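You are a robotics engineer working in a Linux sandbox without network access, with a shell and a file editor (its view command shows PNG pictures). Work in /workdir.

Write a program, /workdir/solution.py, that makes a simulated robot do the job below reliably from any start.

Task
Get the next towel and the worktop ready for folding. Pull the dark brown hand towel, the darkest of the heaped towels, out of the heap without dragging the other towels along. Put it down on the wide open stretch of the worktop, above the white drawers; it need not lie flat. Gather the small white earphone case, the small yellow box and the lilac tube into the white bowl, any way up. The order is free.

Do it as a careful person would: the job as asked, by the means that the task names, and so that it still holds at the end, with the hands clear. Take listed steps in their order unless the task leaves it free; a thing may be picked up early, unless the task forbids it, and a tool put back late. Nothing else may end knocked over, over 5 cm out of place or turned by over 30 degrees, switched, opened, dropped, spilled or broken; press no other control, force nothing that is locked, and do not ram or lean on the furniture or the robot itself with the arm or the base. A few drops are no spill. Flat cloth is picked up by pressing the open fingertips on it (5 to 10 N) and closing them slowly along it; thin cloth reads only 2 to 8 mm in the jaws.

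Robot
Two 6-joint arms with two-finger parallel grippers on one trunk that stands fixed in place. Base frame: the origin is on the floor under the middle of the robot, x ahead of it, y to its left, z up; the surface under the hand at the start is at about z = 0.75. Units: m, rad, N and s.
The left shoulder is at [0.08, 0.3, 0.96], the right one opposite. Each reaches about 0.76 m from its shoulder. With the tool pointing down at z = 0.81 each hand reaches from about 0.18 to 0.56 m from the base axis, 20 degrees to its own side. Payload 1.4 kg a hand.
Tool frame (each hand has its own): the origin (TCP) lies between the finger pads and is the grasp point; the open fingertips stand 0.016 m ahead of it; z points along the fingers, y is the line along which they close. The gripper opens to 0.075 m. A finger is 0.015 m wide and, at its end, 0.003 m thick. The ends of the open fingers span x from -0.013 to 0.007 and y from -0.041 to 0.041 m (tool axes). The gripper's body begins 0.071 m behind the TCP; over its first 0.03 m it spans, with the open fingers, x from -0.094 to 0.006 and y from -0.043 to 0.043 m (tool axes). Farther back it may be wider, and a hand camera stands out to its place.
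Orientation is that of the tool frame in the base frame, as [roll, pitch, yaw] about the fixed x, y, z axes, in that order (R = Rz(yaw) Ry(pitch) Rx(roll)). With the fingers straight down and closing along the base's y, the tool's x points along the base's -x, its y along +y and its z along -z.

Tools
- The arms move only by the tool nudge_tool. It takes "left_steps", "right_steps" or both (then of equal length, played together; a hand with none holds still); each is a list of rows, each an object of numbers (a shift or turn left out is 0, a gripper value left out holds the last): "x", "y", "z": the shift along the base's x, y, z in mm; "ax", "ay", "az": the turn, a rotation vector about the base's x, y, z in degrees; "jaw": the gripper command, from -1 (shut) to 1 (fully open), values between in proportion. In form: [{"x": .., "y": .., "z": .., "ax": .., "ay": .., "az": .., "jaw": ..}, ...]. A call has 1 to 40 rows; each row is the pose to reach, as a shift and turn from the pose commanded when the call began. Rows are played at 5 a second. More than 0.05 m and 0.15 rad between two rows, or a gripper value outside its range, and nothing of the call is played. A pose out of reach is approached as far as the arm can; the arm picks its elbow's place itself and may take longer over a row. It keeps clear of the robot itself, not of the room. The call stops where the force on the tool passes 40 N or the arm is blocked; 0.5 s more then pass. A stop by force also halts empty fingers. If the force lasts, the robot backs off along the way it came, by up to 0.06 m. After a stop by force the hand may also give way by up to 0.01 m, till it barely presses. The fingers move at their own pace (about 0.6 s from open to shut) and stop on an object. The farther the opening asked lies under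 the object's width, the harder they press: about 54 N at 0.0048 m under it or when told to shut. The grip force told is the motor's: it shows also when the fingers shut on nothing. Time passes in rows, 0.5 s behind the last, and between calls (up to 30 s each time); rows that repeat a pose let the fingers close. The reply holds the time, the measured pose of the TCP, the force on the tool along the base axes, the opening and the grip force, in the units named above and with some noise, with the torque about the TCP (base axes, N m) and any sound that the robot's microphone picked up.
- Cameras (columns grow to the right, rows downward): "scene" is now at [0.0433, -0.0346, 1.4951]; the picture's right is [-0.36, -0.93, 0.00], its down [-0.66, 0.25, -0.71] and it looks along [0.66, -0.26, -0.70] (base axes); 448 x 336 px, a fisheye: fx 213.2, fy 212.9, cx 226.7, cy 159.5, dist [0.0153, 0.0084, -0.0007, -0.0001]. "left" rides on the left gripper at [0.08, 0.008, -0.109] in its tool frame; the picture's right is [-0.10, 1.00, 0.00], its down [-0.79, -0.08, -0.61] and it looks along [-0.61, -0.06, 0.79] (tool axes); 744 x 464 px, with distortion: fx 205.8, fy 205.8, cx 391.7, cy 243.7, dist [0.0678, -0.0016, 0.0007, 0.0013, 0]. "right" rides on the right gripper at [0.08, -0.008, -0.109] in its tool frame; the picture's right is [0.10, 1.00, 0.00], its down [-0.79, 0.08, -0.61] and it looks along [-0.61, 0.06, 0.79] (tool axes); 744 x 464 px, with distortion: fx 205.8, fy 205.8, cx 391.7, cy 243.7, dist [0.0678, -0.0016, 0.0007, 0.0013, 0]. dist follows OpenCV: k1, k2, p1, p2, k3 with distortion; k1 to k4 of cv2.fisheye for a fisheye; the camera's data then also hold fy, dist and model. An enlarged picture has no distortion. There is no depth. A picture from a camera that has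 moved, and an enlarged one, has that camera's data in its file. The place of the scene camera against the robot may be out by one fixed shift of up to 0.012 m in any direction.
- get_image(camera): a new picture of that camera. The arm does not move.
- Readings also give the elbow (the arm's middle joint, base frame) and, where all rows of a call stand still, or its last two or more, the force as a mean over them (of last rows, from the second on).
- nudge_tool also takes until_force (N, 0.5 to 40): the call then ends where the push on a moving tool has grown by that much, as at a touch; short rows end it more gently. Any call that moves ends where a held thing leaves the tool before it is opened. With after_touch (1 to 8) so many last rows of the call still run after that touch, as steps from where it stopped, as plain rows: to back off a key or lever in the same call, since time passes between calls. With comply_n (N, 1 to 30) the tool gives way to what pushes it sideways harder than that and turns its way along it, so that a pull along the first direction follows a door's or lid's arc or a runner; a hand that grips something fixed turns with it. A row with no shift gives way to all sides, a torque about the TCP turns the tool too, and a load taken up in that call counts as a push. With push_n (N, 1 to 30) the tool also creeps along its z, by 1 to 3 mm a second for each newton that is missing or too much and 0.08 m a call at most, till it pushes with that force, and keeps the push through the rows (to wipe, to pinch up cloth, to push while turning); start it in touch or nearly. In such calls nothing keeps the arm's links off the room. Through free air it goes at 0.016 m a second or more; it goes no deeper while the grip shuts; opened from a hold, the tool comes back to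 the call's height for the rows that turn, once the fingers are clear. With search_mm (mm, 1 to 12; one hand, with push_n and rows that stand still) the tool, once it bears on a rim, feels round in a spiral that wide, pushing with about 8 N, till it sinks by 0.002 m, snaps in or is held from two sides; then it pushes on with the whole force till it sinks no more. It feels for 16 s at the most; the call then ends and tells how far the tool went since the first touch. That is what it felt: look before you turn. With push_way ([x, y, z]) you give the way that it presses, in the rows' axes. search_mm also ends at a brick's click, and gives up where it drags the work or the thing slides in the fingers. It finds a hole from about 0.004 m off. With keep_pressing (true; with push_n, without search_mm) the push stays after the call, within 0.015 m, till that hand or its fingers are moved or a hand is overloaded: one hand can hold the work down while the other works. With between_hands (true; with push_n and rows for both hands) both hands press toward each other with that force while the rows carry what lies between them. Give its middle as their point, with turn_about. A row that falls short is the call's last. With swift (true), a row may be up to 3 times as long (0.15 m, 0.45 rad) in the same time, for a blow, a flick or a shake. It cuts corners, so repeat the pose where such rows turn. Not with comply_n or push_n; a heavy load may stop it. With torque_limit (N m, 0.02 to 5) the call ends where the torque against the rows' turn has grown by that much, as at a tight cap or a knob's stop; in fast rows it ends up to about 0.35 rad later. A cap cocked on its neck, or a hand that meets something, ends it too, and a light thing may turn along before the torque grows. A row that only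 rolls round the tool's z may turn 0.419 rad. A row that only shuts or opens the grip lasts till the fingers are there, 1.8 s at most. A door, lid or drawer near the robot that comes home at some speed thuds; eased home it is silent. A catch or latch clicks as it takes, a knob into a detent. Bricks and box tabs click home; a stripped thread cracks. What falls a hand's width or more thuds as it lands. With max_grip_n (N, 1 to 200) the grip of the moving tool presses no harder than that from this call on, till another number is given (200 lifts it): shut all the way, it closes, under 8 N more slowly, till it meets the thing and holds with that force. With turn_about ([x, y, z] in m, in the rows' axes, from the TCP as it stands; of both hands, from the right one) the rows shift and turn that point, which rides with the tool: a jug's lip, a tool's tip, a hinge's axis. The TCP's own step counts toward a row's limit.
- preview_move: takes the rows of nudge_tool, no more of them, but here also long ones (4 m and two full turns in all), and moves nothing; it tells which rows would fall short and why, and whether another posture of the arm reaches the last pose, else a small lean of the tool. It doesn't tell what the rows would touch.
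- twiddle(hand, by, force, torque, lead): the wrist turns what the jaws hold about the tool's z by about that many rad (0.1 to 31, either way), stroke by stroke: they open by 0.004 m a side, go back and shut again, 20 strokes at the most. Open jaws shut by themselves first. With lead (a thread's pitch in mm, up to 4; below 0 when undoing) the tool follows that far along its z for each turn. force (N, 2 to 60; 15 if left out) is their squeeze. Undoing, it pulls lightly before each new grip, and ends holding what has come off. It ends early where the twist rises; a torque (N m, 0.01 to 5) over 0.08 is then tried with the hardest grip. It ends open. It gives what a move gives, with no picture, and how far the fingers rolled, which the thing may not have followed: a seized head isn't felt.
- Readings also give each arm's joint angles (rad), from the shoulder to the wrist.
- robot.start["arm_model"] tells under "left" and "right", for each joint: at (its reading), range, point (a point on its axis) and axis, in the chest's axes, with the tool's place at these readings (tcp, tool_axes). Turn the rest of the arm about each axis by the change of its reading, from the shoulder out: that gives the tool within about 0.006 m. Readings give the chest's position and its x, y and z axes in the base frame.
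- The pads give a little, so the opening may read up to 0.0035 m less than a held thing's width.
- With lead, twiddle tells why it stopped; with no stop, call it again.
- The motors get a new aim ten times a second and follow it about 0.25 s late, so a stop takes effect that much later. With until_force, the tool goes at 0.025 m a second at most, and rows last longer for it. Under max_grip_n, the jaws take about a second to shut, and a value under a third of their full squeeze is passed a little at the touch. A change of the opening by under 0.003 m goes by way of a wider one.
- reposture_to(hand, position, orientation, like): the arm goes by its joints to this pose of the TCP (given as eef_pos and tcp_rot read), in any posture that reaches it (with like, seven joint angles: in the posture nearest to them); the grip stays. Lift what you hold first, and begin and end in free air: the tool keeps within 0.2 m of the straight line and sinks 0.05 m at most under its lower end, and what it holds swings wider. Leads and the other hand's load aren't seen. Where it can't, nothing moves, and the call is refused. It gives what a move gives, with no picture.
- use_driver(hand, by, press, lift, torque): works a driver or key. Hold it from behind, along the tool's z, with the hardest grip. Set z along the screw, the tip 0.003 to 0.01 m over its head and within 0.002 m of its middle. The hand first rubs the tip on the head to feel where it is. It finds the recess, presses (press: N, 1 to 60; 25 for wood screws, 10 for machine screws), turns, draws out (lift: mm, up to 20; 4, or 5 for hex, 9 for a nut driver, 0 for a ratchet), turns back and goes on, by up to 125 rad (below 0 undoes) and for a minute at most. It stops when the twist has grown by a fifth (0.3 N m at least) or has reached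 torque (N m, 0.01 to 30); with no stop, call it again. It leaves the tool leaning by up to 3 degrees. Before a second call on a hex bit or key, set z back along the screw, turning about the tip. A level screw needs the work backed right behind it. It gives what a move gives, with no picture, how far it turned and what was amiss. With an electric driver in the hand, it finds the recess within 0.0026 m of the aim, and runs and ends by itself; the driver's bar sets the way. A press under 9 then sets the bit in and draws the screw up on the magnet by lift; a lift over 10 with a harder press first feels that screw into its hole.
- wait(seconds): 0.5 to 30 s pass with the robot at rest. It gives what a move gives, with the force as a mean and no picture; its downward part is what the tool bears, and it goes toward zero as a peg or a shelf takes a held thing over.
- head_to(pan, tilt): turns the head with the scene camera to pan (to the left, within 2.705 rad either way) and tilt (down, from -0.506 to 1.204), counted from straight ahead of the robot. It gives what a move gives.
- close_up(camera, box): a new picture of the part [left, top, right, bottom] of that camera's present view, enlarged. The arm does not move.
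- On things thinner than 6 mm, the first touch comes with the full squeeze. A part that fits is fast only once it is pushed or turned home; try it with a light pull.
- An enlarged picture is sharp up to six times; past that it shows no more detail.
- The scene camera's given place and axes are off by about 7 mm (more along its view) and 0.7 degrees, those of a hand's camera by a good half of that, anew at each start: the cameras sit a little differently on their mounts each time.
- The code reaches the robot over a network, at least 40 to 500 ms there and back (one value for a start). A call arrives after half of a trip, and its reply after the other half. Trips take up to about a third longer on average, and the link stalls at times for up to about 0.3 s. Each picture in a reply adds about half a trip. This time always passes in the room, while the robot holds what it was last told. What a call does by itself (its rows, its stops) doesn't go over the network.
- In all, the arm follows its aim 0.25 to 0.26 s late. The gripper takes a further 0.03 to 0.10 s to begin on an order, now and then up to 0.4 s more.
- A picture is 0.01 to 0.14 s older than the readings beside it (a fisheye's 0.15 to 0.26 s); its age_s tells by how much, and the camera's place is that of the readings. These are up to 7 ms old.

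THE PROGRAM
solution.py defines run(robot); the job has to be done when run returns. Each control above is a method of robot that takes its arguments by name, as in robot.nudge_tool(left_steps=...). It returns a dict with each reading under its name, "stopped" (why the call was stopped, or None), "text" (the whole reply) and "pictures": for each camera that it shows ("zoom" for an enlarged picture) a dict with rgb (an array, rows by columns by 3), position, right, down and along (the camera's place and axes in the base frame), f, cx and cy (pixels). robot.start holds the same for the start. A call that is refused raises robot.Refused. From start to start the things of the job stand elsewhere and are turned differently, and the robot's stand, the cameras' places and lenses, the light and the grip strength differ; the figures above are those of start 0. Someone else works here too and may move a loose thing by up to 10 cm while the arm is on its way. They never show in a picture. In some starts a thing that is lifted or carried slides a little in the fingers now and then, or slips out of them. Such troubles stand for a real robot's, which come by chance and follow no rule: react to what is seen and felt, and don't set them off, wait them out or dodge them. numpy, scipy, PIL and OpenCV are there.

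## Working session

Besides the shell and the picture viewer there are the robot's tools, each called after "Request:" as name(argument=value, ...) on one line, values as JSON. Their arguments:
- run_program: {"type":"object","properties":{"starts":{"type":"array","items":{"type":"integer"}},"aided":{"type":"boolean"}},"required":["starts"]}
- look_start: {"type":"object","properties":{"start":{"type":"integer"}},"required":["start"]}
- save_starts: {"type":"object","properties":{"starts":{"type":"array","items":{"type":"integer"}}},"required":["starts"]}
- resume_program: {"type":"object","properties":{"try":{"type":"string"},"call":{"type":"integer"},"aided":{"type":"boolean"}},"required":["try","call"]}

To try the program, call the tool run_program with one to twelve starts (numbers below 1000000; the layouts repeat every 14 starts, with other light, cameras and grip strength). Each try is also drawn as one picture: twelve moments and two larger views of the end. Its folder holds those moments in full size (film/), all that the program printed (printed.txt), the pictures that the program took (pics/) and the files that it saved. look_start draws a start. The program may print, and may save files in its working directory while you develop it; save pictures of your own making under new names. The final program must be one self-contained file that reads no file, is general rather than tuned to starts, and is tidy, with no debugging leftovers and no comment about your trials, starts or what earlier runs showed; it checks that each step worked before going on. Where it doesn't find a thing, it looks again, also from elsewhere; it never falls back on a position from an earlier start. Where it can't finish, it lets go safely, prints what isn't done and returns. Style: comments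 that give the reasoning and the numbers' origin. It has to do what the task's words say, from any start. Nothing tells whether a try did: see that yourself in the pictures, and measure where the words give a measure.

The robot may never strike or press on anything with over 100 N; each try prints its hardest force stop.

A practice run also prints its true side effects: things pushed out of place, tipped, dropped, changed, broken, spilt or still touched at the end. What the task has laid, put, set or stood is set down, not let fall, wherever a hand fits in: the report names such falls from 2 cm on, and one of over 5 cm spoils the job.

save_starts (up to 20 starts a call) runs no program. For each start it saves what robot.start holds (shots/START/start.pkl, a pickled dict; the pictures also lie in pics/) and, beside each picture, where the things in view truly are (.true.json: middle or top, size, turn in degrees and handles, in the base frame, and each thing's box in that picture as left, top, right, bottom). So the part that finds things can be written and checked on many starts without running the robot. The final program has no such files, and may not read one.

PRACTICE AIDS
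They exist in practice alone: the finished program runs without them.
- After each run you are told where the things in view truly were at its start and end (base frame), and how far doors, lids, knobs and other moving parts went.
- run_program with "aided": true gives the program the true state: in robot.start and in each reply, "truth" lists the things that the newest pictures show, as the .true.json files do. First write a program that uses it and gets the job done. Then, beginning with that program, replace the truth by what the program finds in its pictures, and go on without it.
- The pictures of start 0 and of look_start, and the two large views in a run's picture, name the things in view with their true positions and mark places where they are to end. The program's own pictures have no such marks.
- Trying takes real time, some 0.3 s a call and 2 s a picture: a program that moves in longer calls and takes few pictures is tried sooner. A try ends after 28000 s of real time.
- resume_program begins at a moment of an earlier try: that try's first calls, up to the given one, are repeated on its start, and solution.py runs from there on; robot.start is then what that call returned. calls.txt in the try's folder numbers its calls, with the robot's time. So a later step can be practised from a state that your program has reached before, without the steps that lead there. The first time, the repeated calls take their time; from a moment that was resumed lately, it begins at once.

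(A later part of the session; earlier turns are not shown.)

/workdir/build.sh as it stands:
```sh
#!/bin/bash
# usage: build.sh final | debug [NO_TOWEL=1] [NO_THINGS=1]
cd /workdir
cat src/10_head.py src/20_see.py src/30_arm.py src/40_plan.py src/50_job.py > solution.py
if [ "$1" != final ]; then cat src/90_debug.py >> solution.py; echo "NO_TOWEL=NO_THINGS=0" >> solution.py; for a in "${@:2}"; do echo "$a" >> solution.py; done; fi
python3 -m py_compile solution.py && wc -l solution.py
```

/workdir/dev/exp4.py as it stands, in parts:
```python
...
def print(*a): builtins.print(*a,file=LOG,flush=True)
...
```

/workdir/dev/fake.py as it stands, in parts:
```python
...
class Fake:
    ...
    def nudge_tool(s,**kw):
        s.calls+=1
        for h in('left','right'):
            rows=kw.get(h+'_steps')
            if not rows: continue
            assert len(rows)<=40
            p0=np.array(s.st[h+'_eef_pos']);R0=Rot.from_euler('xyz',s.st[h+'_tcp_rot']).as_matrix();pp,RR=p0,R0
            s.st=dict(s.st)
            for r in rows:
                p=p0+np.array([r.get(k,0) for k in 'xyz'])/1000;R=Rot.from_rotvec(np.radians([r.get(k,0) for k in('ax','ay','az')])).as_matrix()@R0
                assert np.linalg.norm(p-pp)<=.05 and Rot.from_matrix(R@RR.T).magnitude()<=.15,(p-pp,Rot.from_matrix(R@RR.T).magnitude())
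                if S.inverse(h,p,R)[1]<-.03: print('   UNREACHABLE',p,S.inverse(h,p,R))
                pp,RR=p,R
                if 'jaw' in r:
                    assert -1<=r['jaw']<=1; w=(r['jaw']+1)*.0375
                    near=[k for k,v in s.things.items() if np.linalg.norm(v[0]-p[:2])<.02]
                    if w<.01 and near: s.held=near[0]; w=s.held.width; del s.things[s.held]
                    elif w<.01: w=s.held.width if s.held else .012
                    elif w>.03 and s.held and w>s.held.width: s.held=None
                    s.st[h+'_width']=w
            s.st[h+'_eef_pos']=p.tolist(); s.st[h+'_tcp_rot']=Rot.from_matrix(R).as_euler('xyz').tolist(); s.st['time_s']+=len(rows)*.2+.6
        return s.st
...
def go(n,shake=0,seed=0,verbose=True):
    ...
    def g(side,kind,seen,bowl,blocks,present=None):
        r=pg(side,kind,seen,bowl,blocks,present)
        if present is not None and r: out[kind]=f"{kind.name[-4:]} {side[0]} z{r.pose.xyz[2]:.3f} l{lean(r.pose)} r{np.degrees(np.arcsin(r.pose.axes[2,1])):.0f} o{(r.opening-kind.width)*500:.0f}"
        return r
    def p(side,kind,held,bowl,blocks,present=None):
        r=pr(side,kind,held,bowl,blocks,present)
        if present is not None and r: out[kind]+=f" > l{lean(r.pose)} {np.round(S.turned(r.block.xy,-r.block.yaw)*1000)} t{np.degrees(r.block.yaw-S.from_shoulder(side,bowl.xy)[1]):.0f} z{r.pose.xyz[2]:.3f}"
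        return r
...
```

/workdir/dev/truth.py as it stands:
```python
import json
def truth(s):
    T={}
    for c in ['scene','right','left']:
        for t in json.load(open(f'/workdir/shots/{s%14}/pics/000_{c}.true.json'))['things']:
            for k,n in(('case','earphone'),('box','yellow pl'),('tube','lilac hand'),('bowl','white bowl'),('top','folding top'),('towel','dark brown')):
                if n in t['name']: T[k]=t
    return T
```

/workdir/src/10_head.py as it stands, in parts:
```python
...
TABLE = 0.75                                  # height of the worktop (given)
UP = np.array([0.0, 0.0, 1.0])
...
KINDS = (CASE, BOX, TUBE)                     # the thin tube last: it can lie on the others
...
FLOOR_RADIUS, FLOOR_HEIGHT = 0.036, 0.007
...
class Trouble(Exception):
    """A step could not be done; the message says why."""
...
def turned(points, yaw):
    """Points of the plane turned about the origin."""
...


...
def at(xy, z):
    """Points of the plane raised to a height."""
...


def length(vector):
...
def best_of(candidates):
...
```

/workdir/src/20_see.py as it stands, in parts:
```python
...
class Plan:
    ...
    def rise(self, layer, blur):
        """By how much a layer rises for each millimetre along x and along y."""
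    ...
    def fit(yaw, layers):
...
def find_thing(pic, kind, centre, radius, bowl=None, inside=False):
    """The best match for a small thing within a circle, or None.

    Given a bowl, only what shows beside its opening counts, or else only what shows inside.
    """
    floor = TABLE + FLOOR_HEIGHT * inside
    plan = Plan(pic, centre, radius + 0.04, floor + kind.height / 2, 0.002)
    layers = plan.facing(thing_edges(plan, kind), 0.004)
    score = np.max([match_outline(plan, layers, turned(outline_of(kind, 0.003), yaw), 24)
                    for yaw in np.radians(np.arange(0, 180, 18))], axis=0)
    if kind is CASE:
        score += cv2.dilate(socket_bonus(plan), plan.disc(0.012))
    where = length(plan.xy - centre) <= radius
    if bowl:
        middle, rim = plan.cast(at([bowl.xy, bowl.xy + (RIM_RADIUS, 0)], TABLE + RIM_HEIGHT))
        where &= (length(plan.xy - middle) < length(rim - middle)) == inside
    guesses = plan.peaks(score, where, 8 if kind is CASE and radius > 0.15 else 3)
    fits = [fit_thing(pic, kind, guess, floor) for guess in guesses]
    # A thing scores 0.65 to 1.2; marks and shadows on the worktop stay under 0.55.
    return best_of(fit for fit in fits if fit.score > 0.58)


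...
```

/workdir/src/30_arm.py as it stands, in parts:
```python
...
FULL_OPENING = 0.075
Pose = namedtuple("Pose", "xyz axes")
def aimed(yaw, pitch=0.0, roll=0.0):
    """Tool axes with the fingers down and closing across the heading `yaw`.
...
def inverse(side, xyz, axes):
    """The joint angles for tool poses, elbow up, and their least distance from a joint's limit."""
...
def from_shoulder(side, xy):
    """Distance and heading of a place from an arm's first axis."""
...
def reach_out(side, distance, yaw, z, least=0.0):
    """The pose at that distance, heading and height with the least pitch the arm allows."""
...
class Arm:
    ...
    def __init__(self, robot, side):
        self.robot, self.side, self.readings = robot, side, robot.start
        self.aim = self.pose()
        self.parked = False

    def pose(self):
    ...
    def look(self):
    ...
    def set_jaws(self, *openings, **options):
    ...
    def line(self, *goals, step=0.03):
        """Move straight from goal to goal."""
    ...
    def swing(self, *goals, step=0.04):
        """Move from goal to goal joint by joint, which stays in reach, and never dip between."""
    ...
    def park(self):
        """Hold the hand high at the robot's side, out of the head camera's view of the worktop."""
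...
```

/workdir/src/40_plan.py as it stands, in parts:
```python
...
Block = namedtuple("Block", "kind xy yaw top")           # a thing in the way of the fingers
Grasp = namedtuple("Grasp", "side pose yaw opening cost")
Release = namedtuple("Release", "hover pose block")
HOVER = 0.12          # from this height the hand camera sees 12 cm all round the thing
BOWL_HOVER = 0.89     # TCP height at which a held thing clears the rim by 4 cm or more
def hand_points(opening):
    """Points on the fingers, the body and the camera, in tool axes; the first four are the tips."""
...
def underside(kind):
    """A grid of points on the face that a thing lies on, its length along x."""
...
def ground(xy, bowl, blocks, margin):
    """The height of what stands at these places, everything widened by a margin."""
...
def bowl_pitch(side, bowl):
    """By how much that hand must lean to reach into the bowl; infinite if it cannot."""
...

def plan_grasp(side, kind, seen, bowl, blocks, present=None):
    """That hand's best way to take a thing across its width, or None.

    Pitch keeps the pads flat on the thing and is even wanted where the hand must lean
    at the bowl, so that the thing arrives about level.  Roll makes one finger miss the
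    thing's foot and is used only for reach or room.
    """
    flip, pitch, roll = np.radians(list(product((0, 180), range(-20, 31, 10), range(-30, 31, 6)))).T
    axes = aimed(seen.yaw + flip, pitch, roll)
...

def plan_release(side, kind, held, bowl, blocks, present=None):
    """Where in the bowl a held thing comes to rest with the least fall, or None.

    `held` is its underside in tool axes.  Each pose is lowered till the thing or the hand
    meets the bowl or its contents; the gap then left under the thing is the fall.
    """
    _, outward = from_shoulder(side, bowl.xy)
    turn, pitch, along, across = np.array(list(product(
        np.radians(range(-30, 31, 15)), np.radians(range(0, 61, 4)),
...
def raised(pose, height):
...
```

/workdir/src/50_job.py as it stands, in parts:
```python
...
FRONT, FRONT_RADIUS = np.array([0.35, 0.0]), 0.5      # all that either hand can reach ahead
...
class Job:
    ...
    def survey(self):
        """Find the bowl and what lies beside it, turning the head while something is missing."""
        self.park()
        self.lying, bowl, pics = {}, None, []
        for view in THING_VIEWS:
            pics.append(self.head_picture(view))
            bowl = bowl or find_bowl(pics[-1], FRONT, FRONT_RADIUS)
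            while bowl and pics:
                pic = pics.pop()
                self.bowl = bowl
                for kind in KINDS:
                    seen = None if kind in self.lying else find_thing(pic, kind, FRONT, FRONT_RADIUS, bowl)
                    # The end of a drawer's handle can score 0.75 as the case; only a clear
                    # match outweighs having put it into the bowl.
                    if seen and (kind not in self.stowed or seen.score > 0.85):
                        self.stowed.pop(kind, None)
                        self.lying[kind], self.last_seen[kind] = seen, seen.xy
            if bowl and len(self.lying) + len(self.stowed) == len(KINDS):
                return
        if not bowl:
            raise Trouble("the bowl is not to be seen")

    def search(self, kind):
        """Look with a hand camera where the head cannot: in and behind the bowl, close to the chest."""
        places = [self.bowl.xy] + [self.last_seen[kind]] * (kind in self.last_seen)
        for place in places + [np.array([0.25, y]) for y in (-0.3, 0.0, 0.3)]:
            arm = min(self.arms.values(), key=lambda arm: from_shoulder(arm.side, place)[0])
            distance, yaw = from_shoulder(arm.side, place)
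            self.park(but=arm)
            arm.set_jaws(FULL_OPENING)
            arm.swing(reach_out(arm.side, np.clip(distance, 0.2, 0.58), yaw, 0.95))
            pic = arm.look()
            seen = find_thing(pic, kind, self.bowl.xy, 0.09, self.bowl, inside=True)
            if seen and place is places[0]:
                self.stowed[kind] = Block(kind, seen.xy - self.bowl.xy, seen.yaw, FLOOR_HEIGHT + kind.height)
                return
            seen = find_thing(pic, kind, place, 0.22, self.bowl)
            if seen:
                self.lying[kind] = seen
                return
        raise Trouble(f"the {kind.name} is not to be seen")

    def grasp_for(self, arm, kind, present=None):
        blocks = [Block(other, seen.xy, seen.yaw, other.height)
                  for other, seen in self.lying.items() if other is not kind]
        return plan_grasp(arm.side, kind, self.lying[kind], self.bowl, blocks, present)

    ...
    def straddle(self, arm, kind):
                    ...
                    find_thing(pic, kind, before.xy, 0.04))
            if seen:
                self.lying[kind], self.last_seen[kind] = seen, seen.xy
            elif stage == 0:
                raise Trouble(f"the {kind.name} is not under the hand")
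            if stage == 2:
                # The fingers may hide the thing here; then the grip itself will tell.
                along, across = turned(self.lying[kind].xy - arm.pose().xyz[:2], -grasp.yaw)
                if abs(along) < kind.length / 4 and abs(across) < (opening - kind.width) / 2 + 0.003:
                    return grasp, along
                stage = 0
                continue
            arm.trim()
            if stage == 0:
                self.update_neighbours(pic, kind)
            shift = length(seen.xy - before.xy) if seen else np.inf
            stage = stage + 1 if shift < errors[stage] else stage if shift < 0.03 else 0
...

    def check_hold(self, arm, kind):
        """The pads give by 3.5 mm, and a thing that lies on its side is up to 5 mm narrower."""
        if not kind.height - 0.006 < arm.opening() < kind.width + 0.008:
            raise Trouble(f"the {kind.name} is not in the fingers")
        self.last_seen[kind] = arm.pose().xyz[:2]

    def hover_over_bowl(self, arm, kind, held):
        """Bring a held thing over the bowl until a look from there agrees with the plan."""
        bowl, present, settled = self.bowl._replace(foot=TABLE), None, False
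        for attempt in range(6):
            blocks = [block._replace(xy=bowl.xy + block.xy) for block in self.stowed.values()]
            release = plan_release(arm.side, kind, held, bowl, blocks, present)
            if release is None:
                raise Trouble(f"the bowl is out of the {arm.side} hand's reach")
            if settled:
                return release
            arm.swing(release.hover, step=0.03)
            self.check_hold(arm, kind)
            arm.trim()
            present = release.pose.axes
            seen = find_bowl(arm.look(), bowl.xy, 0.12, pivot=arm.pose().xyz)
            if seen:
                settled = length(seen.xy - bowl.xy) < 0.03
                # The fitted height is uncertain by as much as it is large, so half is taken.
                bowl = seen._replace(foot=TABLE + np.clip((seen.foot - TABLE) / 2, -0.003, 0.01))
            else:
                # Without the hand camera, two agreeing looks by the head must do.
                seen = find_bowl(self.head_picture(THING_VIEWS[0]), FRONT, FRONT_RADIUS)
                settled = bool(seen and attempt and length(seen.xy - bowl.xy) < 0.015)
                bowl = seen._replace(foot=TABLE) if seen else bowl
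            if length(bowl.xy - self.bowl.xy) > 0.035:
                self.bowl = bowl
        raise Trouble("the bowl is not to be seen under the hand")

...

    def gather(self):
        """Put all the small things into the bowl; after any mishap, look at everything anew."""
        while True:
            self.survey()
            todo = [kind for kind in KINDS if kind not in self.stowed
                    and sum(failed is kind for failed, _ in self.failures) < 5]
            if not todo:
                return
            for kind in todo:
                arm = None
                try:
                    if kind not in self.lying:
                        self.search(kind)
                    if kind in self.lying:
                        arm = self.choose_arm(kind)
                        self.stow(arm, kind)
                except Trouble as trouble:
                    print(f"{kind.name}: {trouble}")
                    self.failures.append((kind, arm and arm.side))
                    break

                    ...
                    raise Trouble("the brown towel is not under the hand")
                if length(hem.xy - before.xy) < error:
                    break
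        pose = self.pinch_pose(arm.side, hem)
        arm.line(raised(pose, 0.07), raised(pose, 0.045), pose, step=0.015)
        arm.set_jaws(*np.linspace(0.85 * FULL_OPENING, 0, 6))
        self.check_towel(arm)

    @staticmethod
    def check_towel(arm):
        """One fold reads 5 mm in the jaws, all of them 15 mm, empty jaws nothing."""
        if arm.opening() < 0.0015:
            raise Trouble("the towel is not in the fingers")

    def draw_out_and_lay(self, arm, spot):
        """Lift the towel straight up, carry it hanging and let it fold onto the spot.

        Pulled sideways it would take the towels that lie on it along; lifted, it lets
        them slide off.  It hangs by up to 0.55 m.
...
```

```bash
cd /workdir && python3 - <<'E'
def sub(f,a,b):
    s=open(f).read(); assert s.count(a)==1,(f,a); open(f,'w').write(s.replace(a,b))
def between(f,a,b,new):
    s=open(f).read(); i=s.index(a); j=s.index(b,i); open(f,'w').write(s[:i]+new+s[j:])
f='src/20_see.py'
sub(f,"""    # A thing scores 0.65 to 1.2; marks and shadows on the worktop stay under 0.55.
    return best_of(fit for fit in fits if fit.score > 0.58)""","""    # A thing in full view scores 0.8 to 1.2, one half hidden 0.6.  Marks on the worktop
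    # stay under 0.55, but a wide search also meets handles and such, which reach 0.7.
    return best_of(fit for fit in fits if fit.score > (0.75 if radius > 0.15 else 0.58))""")
f='src/30_arm.py'
sub(f,"""                self.aim = self.pose()
                raise Trouble(self.readings["stopped"] or f"the {self.side} arm fell short")
""","""                self.aim, why = self.pose(), self.readings["stopped"]
                self.readings = self.robot.wait(seconds=1)      # emptied jaws run shut
                raise Trouble(why or f"the {self.side} arm fell short")
""")
f='src/40_plan.py'
sub(f,'Grasp = namedtuple("Grasp", "side pose yaw opening cost")','Grasp = namedtuple("Grasp", "pose yaw shape opening cost")   # shape: the Kind, turned as held')
between(f,"def plan_grasp","def plan_release",'''def against_robot(points):
    """How far points reach into the room that the arms keep round the chest and shoulders.

    The figures are where preview_move stops the hand, rounded outward.
    """
    x, y, z = np.moveaxis(points, -1, 0)
    chest = np.minimum(0.17 - x, 0.872 - z)
    shoulder = np.minimum(0.07 - np.hypot(x - 0.06, np.abs(y) - 0.3), 1.05 - z)
    return np.maximum(np.maximum(chest, shoulder).max(-1), 0)


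def plan_grasp(side, kind, seen, bowl, blocks, present=None):
    """That hand's best way to take a thing, across its width or else end to end; or None.

    Pitch keeps the pads flat on the thing and is even wanted where the hand must lean
    at the bowl, so that the thing arrives about level.  Roll makes one finger miss the
    thing's foot and is used only for reach or room.
    """
    flip, pitch, roll = np.radians(list(product((0, 180), range(-40, 31, 10), range(-30, 31, 6)))).T
    lean = bowl_pitch(side, bowl)
    awkward = (0.7 * lean + 0.6 * np.abs(pitch - min(0.6 * lean, 0.35))
               + 0.05 / kind.height * np.abs(roll))
    ways = ((kind, 0.0, 0.0), (kind._replace(length=kind.width, width=kind.length), np.pi / 2, 0.3))
    # Room on each side of the thing: 17 mm if there is space, as the aim may be 8 mm off.
    rooms = ((0.017, 0.0), (0.011, 0.15), (0.007, 0.4))
    found = []
    for (shape, turn, bulk), (room, worry) in product(ways, rooms):
        opening, yaw = shape.width + 2 * room, seen.yaw + turn + flip
        if opening > FULL_OPENING:
            continue
        axes = aimed(yaw, pitch, roll)
        points = hand_points(opening) @ axes.transpose(0, 2, 1)
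        xyz = at(np.tile(seen.xy, (len(axes), 1)), TABLE - points[:, :4, 2].min(1))
        points += xyz[:, None]
        clash = (TABLE + ground(points[..., :2], bowl, blocks, 0.007) - points[..., 2]).max(1)
        squeeze = np.maximum(against_robot(points), against_robot(points + HOVER * UP))
        joints, spare = inverse(side, xyz, axes)
        spare = np.minimum(spare, inverse(side, xyz + HOVER * UP, axes)[1])
        cost = (awkward + bulk + worry + 60 * np.maximum(clash, 0) + 100 * squeeze
                + 0.1 * np.abs(joints[:, 5]) + 2 * np.maximum(0.15 - spare, 0))
        if present is not None:     # a change of plan costs a new look
            cost += 0.8 * Rotation.from_matrix(axes @ present.T).magnitude()
        cost[(spare < 0.03) | (squeeze > 0.015)] = np.inf
        i = cost.argmin()
        found.append(Grasp(Pose(xyz[i], axes[i]), yaw[i], shape, opening, cost[i]))
    best = min(found, key=lambda grasp: grasp.cost)
    return best if best.cost < np.inf else None


''')
f='src/50_job.py'
between(f,"                for kind in KINDS:\n                    seen = None if","            if bowl and len(self.lying)",'''                for kind in KINDS:
                    seen = None if kind in self.lying else find_thing(pic, kind, FRONT, FRONT_RADIUS, bowl)
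                    if seen:
                        self.stowed.pop(kind, None)
                        self.lying[kind], self.last_seen[kind] = seen, seen.xy
''')
between(f,"    def search(self","    def grasp_for",'''    def search(self, kind):
        """Look with a hand camera where the head cannot: in and behind the bowl, under the chest."""
        places = [(self.last_seen[kind], 0.13)] if kind in self.last_seen else []
        places += [(self.bowl.xy, 0.22)] + [(np.array([0.25, y]), 0.22) for y in (-0.3, 0.0, 0.3)]
        for place, radius in places:
            arm = min(self.arms.values(), key=lambda arm: from_shoulder(arm.side, place)[0])
            # From 0.3 m ahead of the robot the camera sees under the edge of the chest.
            distance, yaw = from_shoulder(arm.side, np.maximum(place, (0.3, -1)))
            self.park(but=arm)
            arm.set_jaws(FULL_OPENING)
            arm.swing(reach_out(arm.side, min(distance, 0.58), yaw, 0.93))
            pic = arm.look()
            if seen := find_thing(pic, kind, place, radius, self.bowl):
                self.lying[kind] = seen
                return
            if length(place - self.bowl.xy) < 0.1:
                if seen := find_thing(pic, kind, self.bowl.xy, 0.07, self.bowl, inside=True):
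                    self.stowed[kind] = Block(kind, seen.xy - self.bowl.xy, seen.yaw, FLOOR_HEIGHT + kind.height)
                    return
        raise Trouble(f"the {kind.name} is not to be seen")

''')
sub(f,"if abs(along) < kind.length / 4 and abs(across) < (opening - kind.width) / 2 + 0.003:","if abs(along) < grasp.shape.length / 4 and abs(across) < (opening - grasp.shape.width) / 2 + 0.003:")
between(f,"    def check_hold","    def hover_over_bowl",'''    @staticmethod
    def holds(arm, shape):
        """The pads give by 3.5 mm, and a thing that lies on its side is up to 5 mm narrower."""
        return shape.height - 0.006 < arm.opening() < shape.width + 0.008

    def check_hold(self, arm, shape):
        if not self.holds(arm, shape):
            raise Trouble("it is not in the fingers")

''')
sub(f,"def hover_over_bowl(self, arm, kind, held):","def hover_over_bowl(self, arm, shape, held):")
sub(f,"release = plan_release(arm.side, kind, held, bowl, blocks, present)","release = plan_release(arm.side, shape, held, bowl, blocks, present)")
sub(f,"""            arm.swing(release.hover, step=0.03)
            self.check_hold(arm, kind)""","""            arm.swing(release.hover, step=0.03)
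            self.check_hold(arm, shape)""")
between(f,"        try:\n            self.check_hold(arm, kind)","    def gather",'''        try:
            self.check_hold(arm, grasp.shape)
            xyz, axes = arm.pose()
            foot = at(xyz[:2] + turned(underside(grasp.shape) + (along, 0), grasp.yaw), TABLE)
            del self.lying[kind]
            arm.line(Pose(at(arm.aim.xyz[:2], BOWL_HOVER - 0.015), arm.aim.axes), step=0.02)
            self.check_hold(arm, grasp.shape)
            release = self.hover_over_bowl(arm, grasp.shape, (foot - xyz) @ axes)
            arm.line(release.hover, raised(release.pose, 0.02), step=0.02)
            arm.line(release.pose, step=0.007)
            self.check_hold(arm, grasp.shape)
        except Trouble:
            self.put_back(arm, grasp)
            raise
        finally:
            self.last_seen[kind] = arm.pose().xyz[:2]
        arm.set_jaws(min(arm.opening() + 0.01, FULL_OPENING))
        self.stowed[kind] = release.block
        arm.line(release.hover, step=0.02)

    def put_back(self, arm, grasp):
        """Let go safely: what is still in the fingers goes back to where it lay."""
        if self.holds(arm, grasp.shape) and length(arm.aim.xyz - grasp.pose.xyz) > 0.03:
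            arm.rise()
            arm.swing(raised(grasp.pose, HOVER), step=0.03)
            arm.line(grasp.pose, step=0.015)
        if arm.opening() > 0.005:
            arm.set_jaws(min(arm.opening() + 0.02, FULL_OPENING))

''')
E
sed -i 's/r.pose.xyz\[2\]:.3f} l{lean(r.pose)} r{/r.pose.xyz[2]:.3f} {"L" if r.shape!=kind else ""}l{lean(r.pose)} r{/; s/(r.opening-kind.width)/(r.opening-r.shape.width)/; s/out\[kind\]+=/out[kind.name]+=/; s/out\[kind\]=/out[kind.name]=/' dev/fake.py
sed -i "s/{\"L\" if r.shape!=kind else \"\"}/{'L' if r.shape!=kind else ''}/" dev/fake.py
sed -i "s/if w<.01 and near: s.held=near\[0\]; w=s.held.width; del s.things\[s.held\]/if w<.01 and near: s.held=near[0]; w=s.held.width; del s.things[s.held]/" dev/fake.py
./build.sh final && time python3 dev/fake.py shake 70 2>&1 | grep -v "^Done" | cut -c1-220 | head -90
```

```text
1105 solution.py
0 113 54 case r z0.767 l20 r0 o17 > l44 [ 10. -20.] t0 z0.779 |  box l z0.767 l20 r0 o17 > l40 [-10.  20.] t15 z0.786 | tube r z0.767 l20 r0 o17 > l36 [-20. -15.] t0 z0.798
lilac tube: the lilac tube is not under the hand
lilac tube: the lilac tube is not to be seen
lilac tube: the lilac tube is not to be seen
lilac tube: the lilac tube is not to be seen
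lilac tube: the lilac tube is not to be seen
Not done: the lilac tube is not in the bowl
1 232 103 case l z0.767 Ll20 r0 o11 > l24 [  0. -10.] t0 z0.774 |  box r z0.767 l10 r-0 o17 > l20 [-20.  -0.] t0 z0.802
2 113 55 case r z0.770 l30 r-0 o11 > l16 [-0. 20.] t15 z0.785 |  box l z0.766 l0 r0 o17 > l12 [ 10. -30.] t30 z0.781 | tube r z0.767 l10 r0 o17 > l16 [-20.  15.] t30 z0.806
3 104 52 case l z0.767 l10 r-0 o17 > l8 [ -0. -20.] t0 z0.774 |  box r z0.767 l20 r-0 o17 > l36 [10. 25.] t-15 z0.780 | tube r z0.767 l20 r0 o17 > l28 [-10.  20.] t0 z0.803
4 101 52 case l z0.766 l0 r0 o17 > l0 [ -0. -15.] t0 z0.771 |  box l z0.768 l10 r0 o17 > l4 [10. 25.] t0 z0.780 | tube l z0.767 l30 r0 o17 > l12 [ 10. -15.] t0 z0.798
5 103 52 case l z0.766 Ll0 r0 o11 > l4 [-0. -5.] t0 z0.771 |  box l z0.771 l21 r-6 o17 > l8 [ 10. -10.] t30 z0.802 | tube r z0.767 l10 r0 o17 > l24 [10. 35.] t15 z0.787
6 108 53 case r z0.766 l0 r0 o17 > l24 [ 10. -20.] t0 z0.778 |  box l z0.766 l0 r0 o17 > l0 [-20.  15.] t15 z0.783 | tube r z0.767 l10 r0 o17 > l28 [-20. -15.] t0 z0.797
7 92 50 case l z0.774 l16 r12 o17 > l12 [  0. -20.] t0 z0.781 |  box l z0.767 l10 r0 o17 > l12 [-0. 25.] t0 z0.777 | tube l z0.767 l30 r0 o17 > l28 [10. 25.] t0 z0.801
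8 99 51 case l z0.767 l10 r-0 o17 > l8 [ -0. -20.] t0 z0.774 |  box l z0.775 Ll16 r12 o7 > l4 [-30. -10.] t-30 z0.787 | tube r z0.767 l10 r0 o17 > l12 [-10.  25.] t15 z0.803
9 95 51 case r z0.767 l10 r-0 o17 > l20 [  0. -20.] t0 z0.777 |  box r z0.767 Ll20 r-0 o7 > l20 [-30.  -0.] t-30 z0.780 | tube r z0.767 l10 r0 o17 > l16 [-20. -15.] t-15 z0.804
10 91 50 case r z0.767 l10 r-0 o17 > l20 [ 10. -20.] t0 z0.775 |  box r z0.767 l10 r0 o17 > l20 [10. 25.] t0 z0.777 | tube r z0.767 l10 r0 o11 > l16 [-10. -20.] t0 z0.800
11 101 51 case r z0.766 l0 r0 o17 > l12 [10. 20.] t0 z0.775 |  box r z0.768 l10 r0 o17 > l12 [ 10. -20.] t0 z0.781 | tube r z0.766 l0 r0 o17 > l8 [-10.  20.] t0 z0.800
12 107 53 case l z0.766 l0 r0 o17 > l4 [-0. 20.] t0 z0.773 |  box l z0.766 l0 r0 o17 > l4 [ -0. -25.] t0 z0.777 | tube r z0.767 l20 r0 o17 > l36 [-20.   5.] t0 z0.805
13 99 51 case l z0.766 l0 r0 o17 > l8 [ 0. 20.] t0 z0.775 |  box r z0.766 l0 r0 o17 > l32 [-10.  -5.] t15 z0.783 | tube r z0.767 l10 r0 o17 > l20 [-20.  -5.] t15 z0.810
0 94 50 case r z0.767 l20 r0 o17 > l44 [ 10. -20.] t0 z0.779 |  box r z0.767 l20 r0 o17 > l44 [10. 25.] t0 z0.782 | tube r z0.767 l20 r0 o17 > l36 [-20. -15.] t0 z0.798
1 95 50 case r z0.767 Ll10 r-0 o11 > l24 [ 0. 10.] t0 z0.774 |  box r z0.767 l30 r0 o17 > l28 [ 0. 20.] t0 z0.801 | tube r z0.767 l10 r0 o17 > l24 [-20. -15.] t0 z0.795
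2 113 55 case r z0.766 l0 r0 o17 > l20 [10. 20.] t15 z0.777 |  box l z0.766 l0 r0 o17 > l8 [ 10. -25.] t15 z0.778 | tube r z0.767 l10 r0 o17 > l16 [-20.  15.] t30 z0.803
3 98 51 case r z0.767 l20 r-0 o17 > l32 [ 10. -20.] t0 z0.776 |  box r z0.767 l20 r-0 o17 > l32 [10. 25.] t0 z0.778 | tube r z0.767 l20 r-0 o17 > l28 [-10. -20.] t0 z0.801
4 101 51 case l z0.766 l0 r0 o17 > l0 [-0. 15.] t0 z0.771 |  box l z0.766 l0 r0 o17 > l0 [ -0. -25.] t0 z0.777 | tube l z0.766 l0 r0 o17 > l0 [ 10. -25.] t0 z0.800
5 100 51 case l z0.766 l0 r0 o17 > l4 [-0. 20.] t0 z0.773 |  box l z0.768 l10 r0 o17 > l4 [ 10. -20.] t-15 z0.778 | tube r z0.767 l10 r0 o17 > l20 [-30.   5.] t0 z0.801
6 100 51 case r z0.768 l10 r0 o17 > l20 [  0. -20.] t0 z0.782 |  box r z0.767 l10 r0 o11 > l24 [10. 25.] t0 z0.779 | tube l z0.767 l20 r0 o17 > l20 [-0.  5.] t0 z0.805
7 110 54 case r z0.767 l20 r0 o17 > l28 [ -0. -20.] t0 z0.776 |  box l z0.766 l0 r0 o17 > l12 [ 0. 25.] t30 z0.780 | tube r z0.767 l20 r-0 o17 > l24 [-20. -15.] t0 z0.801
8 103 51 case r z0.767 l10 r0 o17 > l16 [10. 20.] t0 z0.775 |  box r z0.769 l20 r0 o11 > l16 [-10.  20.] t30 z0.791 | tube r z0.767 l10 r0 o17 > l16 [ 10. -20.] t0 z0.779
lilac tube: the lilac tube is not under the hand
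lilac tube: the lilac tube is not to be seen
lilac tube: the lilac tube is not to be seen
lilac tube: the lilac tube is not to be seen
lilac tube: the lilac tube is not to be seen
Not done: the lilac tube is not in the bowl
9 230 103 case r z0.775 l16 r12 o17 > l16 [-10. -20.] t0 z0.789 |  box l z0.767 l10 r-0 o17 > l20 [10. 25.] t15 z0.777
10 92 50 case r z0.768 l10 r-0 o17 > l16 [  0. -20.] t0 z0.782 |  box r z0.767 l10 r-0 o17 > l20 [10. 25.] t0 z0.777 | tube r z0.767 l10 r0 o17 > l20 [ 0. 25.] t0 z0.804
11 94 50 case r z0.768 l10 r0 o17 > l8 [-0. 20.] t0 z0.780 |  box r z0.766 l0 r0 o17 > l12 [ 10. -25.] t0 z0.777 | tube r z0.766 l0 r0 o17 > l8 [-20.  15.] t0 z0.801
12 113 55 case r z0.767 l20 r0 o17 > l40 [ 10. -20.] t-15 z0.778 |  box l z0.766 l0 r0 o17 > l4 [ 0. 25.] t15 z0.779 | tube r z0.767 l20 r0 o17 > l36 [-20. -15.] t-15 z0.797
13 110 54 case r z0.771 l21 r6 o17 > l24 [ -0. -20.] t0 z0.778 |  box l z0.766 l0 r0 o17 > l4 [-10.  20.] t30 z0.779 | tube r z0.767 l10 r0 o17 > l20 [-20. -15.] t15 z0.799
0 99 51 case r z0.767 Ll20 r0 o11 > l44 [10. 10.] t0 z0.776 |  box r z0.767 l20 r0 o17 > l48 [-20.  -0.] t0 z0.787 | tube r z0.767 l20 r0 o17 > l36 [-30.  -0.] t0 z0.814
1 97 51 case r z0.767 l10 r0 o17 > l24 [ -0. -20.] t0 z0.778 |  box r z0.767 l10 r0 o17 > l28 [10. 25.] t0 z0.780 | tube r z0.767 l10 r-0 o17 > l20 [-20. -15.] t0 z0.802
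2 111 53 case r z0.773 Ll21 r6 o11 > l20 [ 10. -20.] t0 z0.783 |  box l z0.766 l0 r0 o17 > l8 [ -0. -25.] t-30 z0.779 | tube r z0.767 l10 r0 o17 > l16 [-20. -10.] t0 z0.804
3 103 52 case l z0.767 l30 r0 o17 > l20 [-10. -20.] t0 z0.775 |  box l z0.767 l20 r-0 o17 > l12 [-10.  20.] t-15 z0.775 | tube r z0.767 l20 r0 o17 > l28 [-10.  10.] t0 z0.805
4 94 51 case l z0.766 l0 r0 o17 > l0 [-0. 15.] t0 z0.771 |  box l z0.768 l10 r0 o11 > l4 [ 10. -25.] t0 z0.780 | tube l z0.767 l20 r0 o17 > l4 [10. 20.] t0 z0.798
5 100 51 case l z0.768 l10 r0 o17 > l4 [10. 20.] t15 z0.777 |  box l z0.766 l0 r0 o17 > l4 [  0. -25.] t0 z0.777 | tube r z0.767 l10 r0 o17 > l20 [-20.   5.] t0 z0.804
6 94 50 case r z0.768 l10 r0 o17 > l20 [  0. -20.] t0 z0.782 |  box r z0.767 l10 r-0 o17 > l24 [10. 25.] t0 z0.779 | tube r z0.767 l10 r0 o17 > l20 [-10.  25.] t0 z0.802
7 101 52 case l z0.767 l30 r0 o17 > l20 [-10.  20.] t0 z0.775 |  box l z0.774 l23 r-11 o17 > l20 [ -0. -15.] t0 z0.781 | tube r z0.767 l20 r0 o17 > l28 [-10.  15.] t15 z0.802
8 93 50 case r z0.768 l10 r0 o17 > l16 [ 10. -20.] t0 z0.780 |  box r z0.767 l10 r0 o17 > l20 [10. 25.] t0 z0.777 | tube r z0.767 l10 r-0 o17 > l16 [ 0. 25.] t0 z0.803
9 96 50 case r z0.766 l0 r0 o17 > l20 [-0. 20.] t0 z0.779 |  box r z0.767 l10 r0 o17 > l24 [ 10. -25.] t0 z0.779 | tube r z0.767 l10 r-0 o17 > l16 [-20.  15.] t0 z0.803
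10 95 50 case r z0.768 l10 r0 o17 > l16 [-0. 20.] t0 z0.782 |  box r z0.767 l10 r0 o17 > l20 [ 10. -25.] t0 z0.777 | tube r z0.767 l10 r-0 o17 > l20 [ -0. -25.] t0 z0.804
11 97 50 case r z0.766 l0 r0 o17 > l12 [10. 20.] t0 z0.775 |  box r z0.766 l0 r0 o17 > l12 [ 10. -25.] t0 z0.777 | tube r z0.766 l0 r0 o17 > l8 [-10.  20.] t0 z0.800
12 108 53 case l z0.768 l10 r0 o17 > l4 [ 10. -20.] t-15 z0.777 |  box l z0.766 l0 r0 o17 > l4 [-0. 25.] t0 z0.777 | tube r z0.767 l20 r0 o17 > l32 [-30.  -0.] t0 z0.801
13 101 51 case l z0.766 l0 r0 o17 > l8 [ -0. -20.] t0 z0.775 |  box l z0.767 l20 r0 o17 > l12 [-10.  20.] t-15 z0.775 | tube r z0.767 l10 r0 o17 > l20 [-20. -15.] t0 z0.801
0 102 51 case r z0.767 l20 r0 o17 > l44 [ 10. -20.] t0 z0.779 |  box r z0.767 l20 r0 o17 > l44 [10. 25.] t0 z0.782 | tube r z0.770 l21 r6 o17 > l40 [-20. -15.] t0 z0.800
1 93 50 case r z0.767 l10 r0 o17 > l24 [ 0. 20.] t0 z0.778 |  box r z0.767 l10 r0 o17 > l28 [ 10. -25.] t0 z0.780 | tube r z0.767 l10 r-0 o17 > l20 [-20.  15.] t0 z0.802
2 94 50 case r z0.770 l30 r0 o17 > l16 [-0. 20.] t15 z0.785 |  box r z0.767 l10 r-0 o17 > l20 [ 10. -25.] t-15 z0.777 | tube r z0.767 l10 r0 o17 > l20 [ -0. -25.] t-15 z0.804
3 101 51 case l z0.767 l10 r0 o17 > l8 [ -0. -20.] t0 z0.774 |  box l z0.767 l30 r0 o17 > l20 [-10.  20.] t-15 z0.776 | tube r z0.767 l20 r-0 o17 > l28 [-10.  -0.] t0 z0.802
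4 95 51 case l z0.767 l10 r0 o11 > l0 [-10. -20.] t0 z0.775 |  box l z0.781 l30 r30 o17 > l0 [-0. 10.] t0 z0.787 | tube l z0.766 l0 r0 o17 > l0 [-10.  -5.] t30 z0.799
5 100 51 case l z0.766 l0 r0 o7 > l4 [-0. 20.] t0 z0.773 |  box l z0.766 l0 r0 o17 > l4 [  0. -25.] t0 z0.777 | tube r z0.767 l10 r0 o17 > l20 [-20.   5.] t0 z0.804
6 97 50 case r z0.768 l10 r0 o17 > l20 [  0. -20.] t0 z0.782 |  box r z0.767 l10 r0 o17 > l24 [10. 25.] t0 z0.779 | tube r z0.767 l10 r0 o17 > l20 [-10.  25.] t0 z0.802
7 110 54 case r z0.767 l20 r0 o17 > l28 [ 0. 20.] t0 z0.776 |  box l z0.767 l10 r0 o17 > l20 [ 10. -25.] t30 z0.777 | tube r z0.767 l20 r0 o17 > l24 [-20.  15.] t0 z0.801
8 93 50 case r z0.768 l10 r0 o11 > l16 [ 10. -20.] t0 z0.780 |  box r z0.767 l10 r0 o17 > l20 [10. 25.] t0 z0.777 | tube r z0.767 l10 r0 o17 > l16 [ 0. 25.] t0 z0.803
9 94 50 case r z0.767 l10 r0 o17 > l20 [  0. -20.] t0 z0.777 |  box r z0.767 l10 r-0 o17 > l24 [10. 25.] t0 z0.779 | tube r z0.767 l10 r0 o17 > l16 [-20. -15.] t0 z0.801
10 100 51 case r z0.767 l10 r0 o17 > l20 [10. 20.] t0 z0.775 |  box r z0.767 l10 r-0 o17 > l20 [ 10. -25.] t0 z0.777 | tube r z0.767 l10 r0 o17 > l16 [-10.  20.] t0 z0.800
11 97 51 case r z0.768 l10 r0 o17 > l8 [ -0. -20.] t0 z0.780 |  box r z0.766 l0 r0 o17 > l12 [10. 25.] t0 z0.777 | tube r z0.766 l0 r0 o17 > l8 [-20. -15.] t0 z0.801
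yellow box: the yellow box is not under the hand
yellow box: the yellow box is not to be seen
yellow box: the yellow box is not to be seen
yellow box: the yellow box is not to be seen
yellow box: the yellow box is not to be seen
Not done: the yellow box is not in the bowl
12 227 103 case l z0.767 Ll10 r0 o11 > l4 [ -0. -10.] t0 z0.774 | tube r z0.767 l20 r0 o17 > l36 [-20. -10.] t0 z0.800
13 100 51 case l z0.766 l0 r0 o17 > l8 [ 0. 20.] t0 z0.775 |  box r z0.768 l10 r0 o17 > l24 [-10.   0.] t15 z0.784 | tube r z0.767 l10 r0 o17 > l20 [-20.  -5.] t0 z0.810
0 97 51 case r z0.767 l20 r0 o17 > l44 [ 10. -20.] t0 z0.779 |  box r z0.767 l20 r-0 o17 > l44 [10. 25.] t0 z0.782 | tube r z0.767 l20 r-0 o17 > l36 [-20. -15.] t0 z0.798
1 95 51 case r z0.768 Ll10 r0 o11 > l24 [10. 15.] t0 z0.778 |  box r z0.767 l10 r0 o17 > l36 [-20.  10.] t0 z0.789 | tube r z0.767 l10 r-0 o17 > l24 [ 10. -30.] t-15 z0.784
2 111 54 case r z0.768 l10 r-0 o17 > l20 [10. 20.] t0 z0.781 |  box l z0.766 l0 r0 o17 > l8 [ 10. -25.] t0 z0.778 | tube r z0.767 l10 r0 o17 > l16 [-20.  15.] t15 z0.803
3 105 52 case l z0.766 l0 r0 o17 > l4 [ 0. 20.] t15 z0.773 |  box r z0.767 l10 r-0 o17 > l32 [ 10. -25.] t-30 z0.781 | tube l z0.767 l30 r0 o17 > l12 [10. 20.] t0 z0.800
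4 96 51 case l z0.766 l0 r0 o17 > l0 [-0. 15.] t0 z0.771 |  box l z0.785 Ll31 r29 o7 > l4 [ -0. -25.] t0 z0.798 | tube l z0.767 l20 r0 o17 > l20 [-20.  15.] t0 z0.799
5 101 51 case l z0.768 l10 r0 o17 > l4 [ 10. -20.] t-15 z0.777 |  box l z0.767 l20 r0 o17 > l12 [-10.  20.] t-30 z0.775 | tube r z0.767 l10 r0 o17 > l36 [-0. 25.] t0 z0.790
6 105 53 case r z0.767 l10 r0 o17 > l24 [ 10. -20.] t0 z0.776 |  box l z0.766 l0 r0 o17 > l0 [-20.  15.] t15 z0.783 | tube l z0.767 l30 r0 o17 > l28 [-10.  15.] t15 z0.805
7 97 50 case r z0.770 l6 r6 o17 > l28 [10. 20.] t0 z0.784 |  box r z0.767 l20 r0 o17 > l32 [ 10. -25.] t0 z0.778 | tube r z0.767 l20 r-0 o17 > l28 [  0. -25.] t0 z0.804
8 100 51 case r z0.767 l10 r0 o17 > l16 [ 10. -20.] t0 z0.775 |  box r z0.767 l10 r0 o17 > l20 [10. 25.] t0 z0.777 | tube r z0.767 l10 r0 o17 > l16 [ 0. 25.] t0 z0.803
9 95 50 case r z0.769 l20 r0 o11 > l20 [ 10. -20.] t0 z0.784 |  box r z0.767 l10 r0 o17 > l24 [10. 25.] t0 z0.779 | tube r z0.767 l10 r-0 o17 > l20 [-0. 25.] t0 z0.804
10 94 50 case r z0.767 l10 r0 o17 > l20 [ 10. -20.] t0 z0.775 |  box r z0.767 l10 r-0 o17 > l20 [10. 25.] t0 z0.777 | tube r z0.767 l10 r0 o17 > l16 [-10. -20.] t0 z0.800
11 96 51 case r z0.766 l0 r0 o17 > l12 [10. 20.] t0 z0.775 |  box r z0.766 l0 r0 o17 > l12 [ 10. -25.] t0 z0.777 | tube r z0.766 l0 r0 o17 > l8 [-10.  20.] t0 z0.800
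12 102 52 case l z0.767 l10 r0 o17 > l8 [-0. 20.] t0 z0.774 |  box l z0.766 l0 r0 o17 > l4 [ -0. -25.] t0 z0.777 | tube r z0.767 l20 r0 o17 > l44 [-10.  15.] t-30 z0.798
13 100 51 case l z0.766 l0 r0 o17 > l8 [ -0. -20.] t0 z0.775 |  box r z0.767 l10 r0 o17 > l32 [10. 25.] t-15 z0.783 | tube r z0.767 l10 r0 o17 > l20 [-10.  20.] t30 z0.803
real	0m31.280s
user	0m29.433s
sys	0m1.850s
```

```bash
cd /workdir && python3 - <<'E'
import sys,re,glob,numpy as np; sys.path.insert(0,'dev')
from truth import truth
for f in sorted(glob.glob('runs/007_start*/log.txt')):
    n=int(re.search(r'start(\d+)',f).group(1)); T=truth(n)['top']; s=open(f).read()
    sp=np.array(re.findall(r'choose_spot .*-> \[(.*?)\]',s)[-1].split(),float); a=np.radians(T['yaw']); d=sp-T['top'][:2]
    print(n,sp,'in top frame',np.round([d@[np.cos(a),np.sin(a)],d@[-np.sin(a),np.cos(a)]],2),T.get('size'),re.findall(r'find_hem.*-> (.*)',s))
E
```

```text
0 [ 0.565 -0.35 ] in top frame [ 0.11 -0.  ] [0.76, 0.66] ['([ 0.416 -0.621], 2.154, 3.515)']
1 [ 0.59 -0.34] in top frame [0.08 0.01] [0.76, 0.66] ['([ 0.433 -0.614], 2.207, 3.436)']
10 [ 0.61 -0.43] in top frame [0.03 0.09] [0.76, 0.66] ['([ 0.35  -0.669], 2.154, 3.365)']
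12 [ 0.605 -0.29 ] in top frame [-0.01  0.03] [0.76, 0.66] ['([ 0.336 -0.605], 2.181, 3.457)']
13 [ 0.59 -0.37] in top frame [0.   0.08] [0.76, 0.66] ['([ 0.306 -0.653], 2.154, 3.468)']
2 [ 0.575 -0.365] in top frame [0.01 0.07] [0.76, 0.66] ['([ 0.298 -0.638], 2.154, 3.404)']
3 [ 0.615 -0.31 ] in top frame [-0.01  0.05] [0.76, 0.66] ['([ 0.338 -0.597], 2.148, 3.498)']
4 [ 0.61  -0.015] in top frame [0.12 0.01] [0.76, 0.66] ['([ 0.67  -0.293], 2.939, 3.399)']
5 [ 0.575 -0.345] in top frame [-0.    0.05] [0.76, 0.66] ['([ 0.292 -0.634], 2.154, 3.455)']
7 [ 0.61 -0.35] in top frame [0.03 0.03] [0.76, 0.66] ['([ 0.381 -0.656], 2.154, 3.456)']
8 [ 0.61 -0.34] in top frame [0.02 0.07] [0.76, 0.66] ['([ 0.334 -0.6  ], 2.154, 3.452)']
9 [ 0.605 -0.35 ] in top frame [0.03 0.07] [0.76, 0.66] ['([ 0.338 -0.609], 2.163, 3.467)']
```

```bash
cd /workdir && ./build.sh debug
```

```text
1161 solution.py
```

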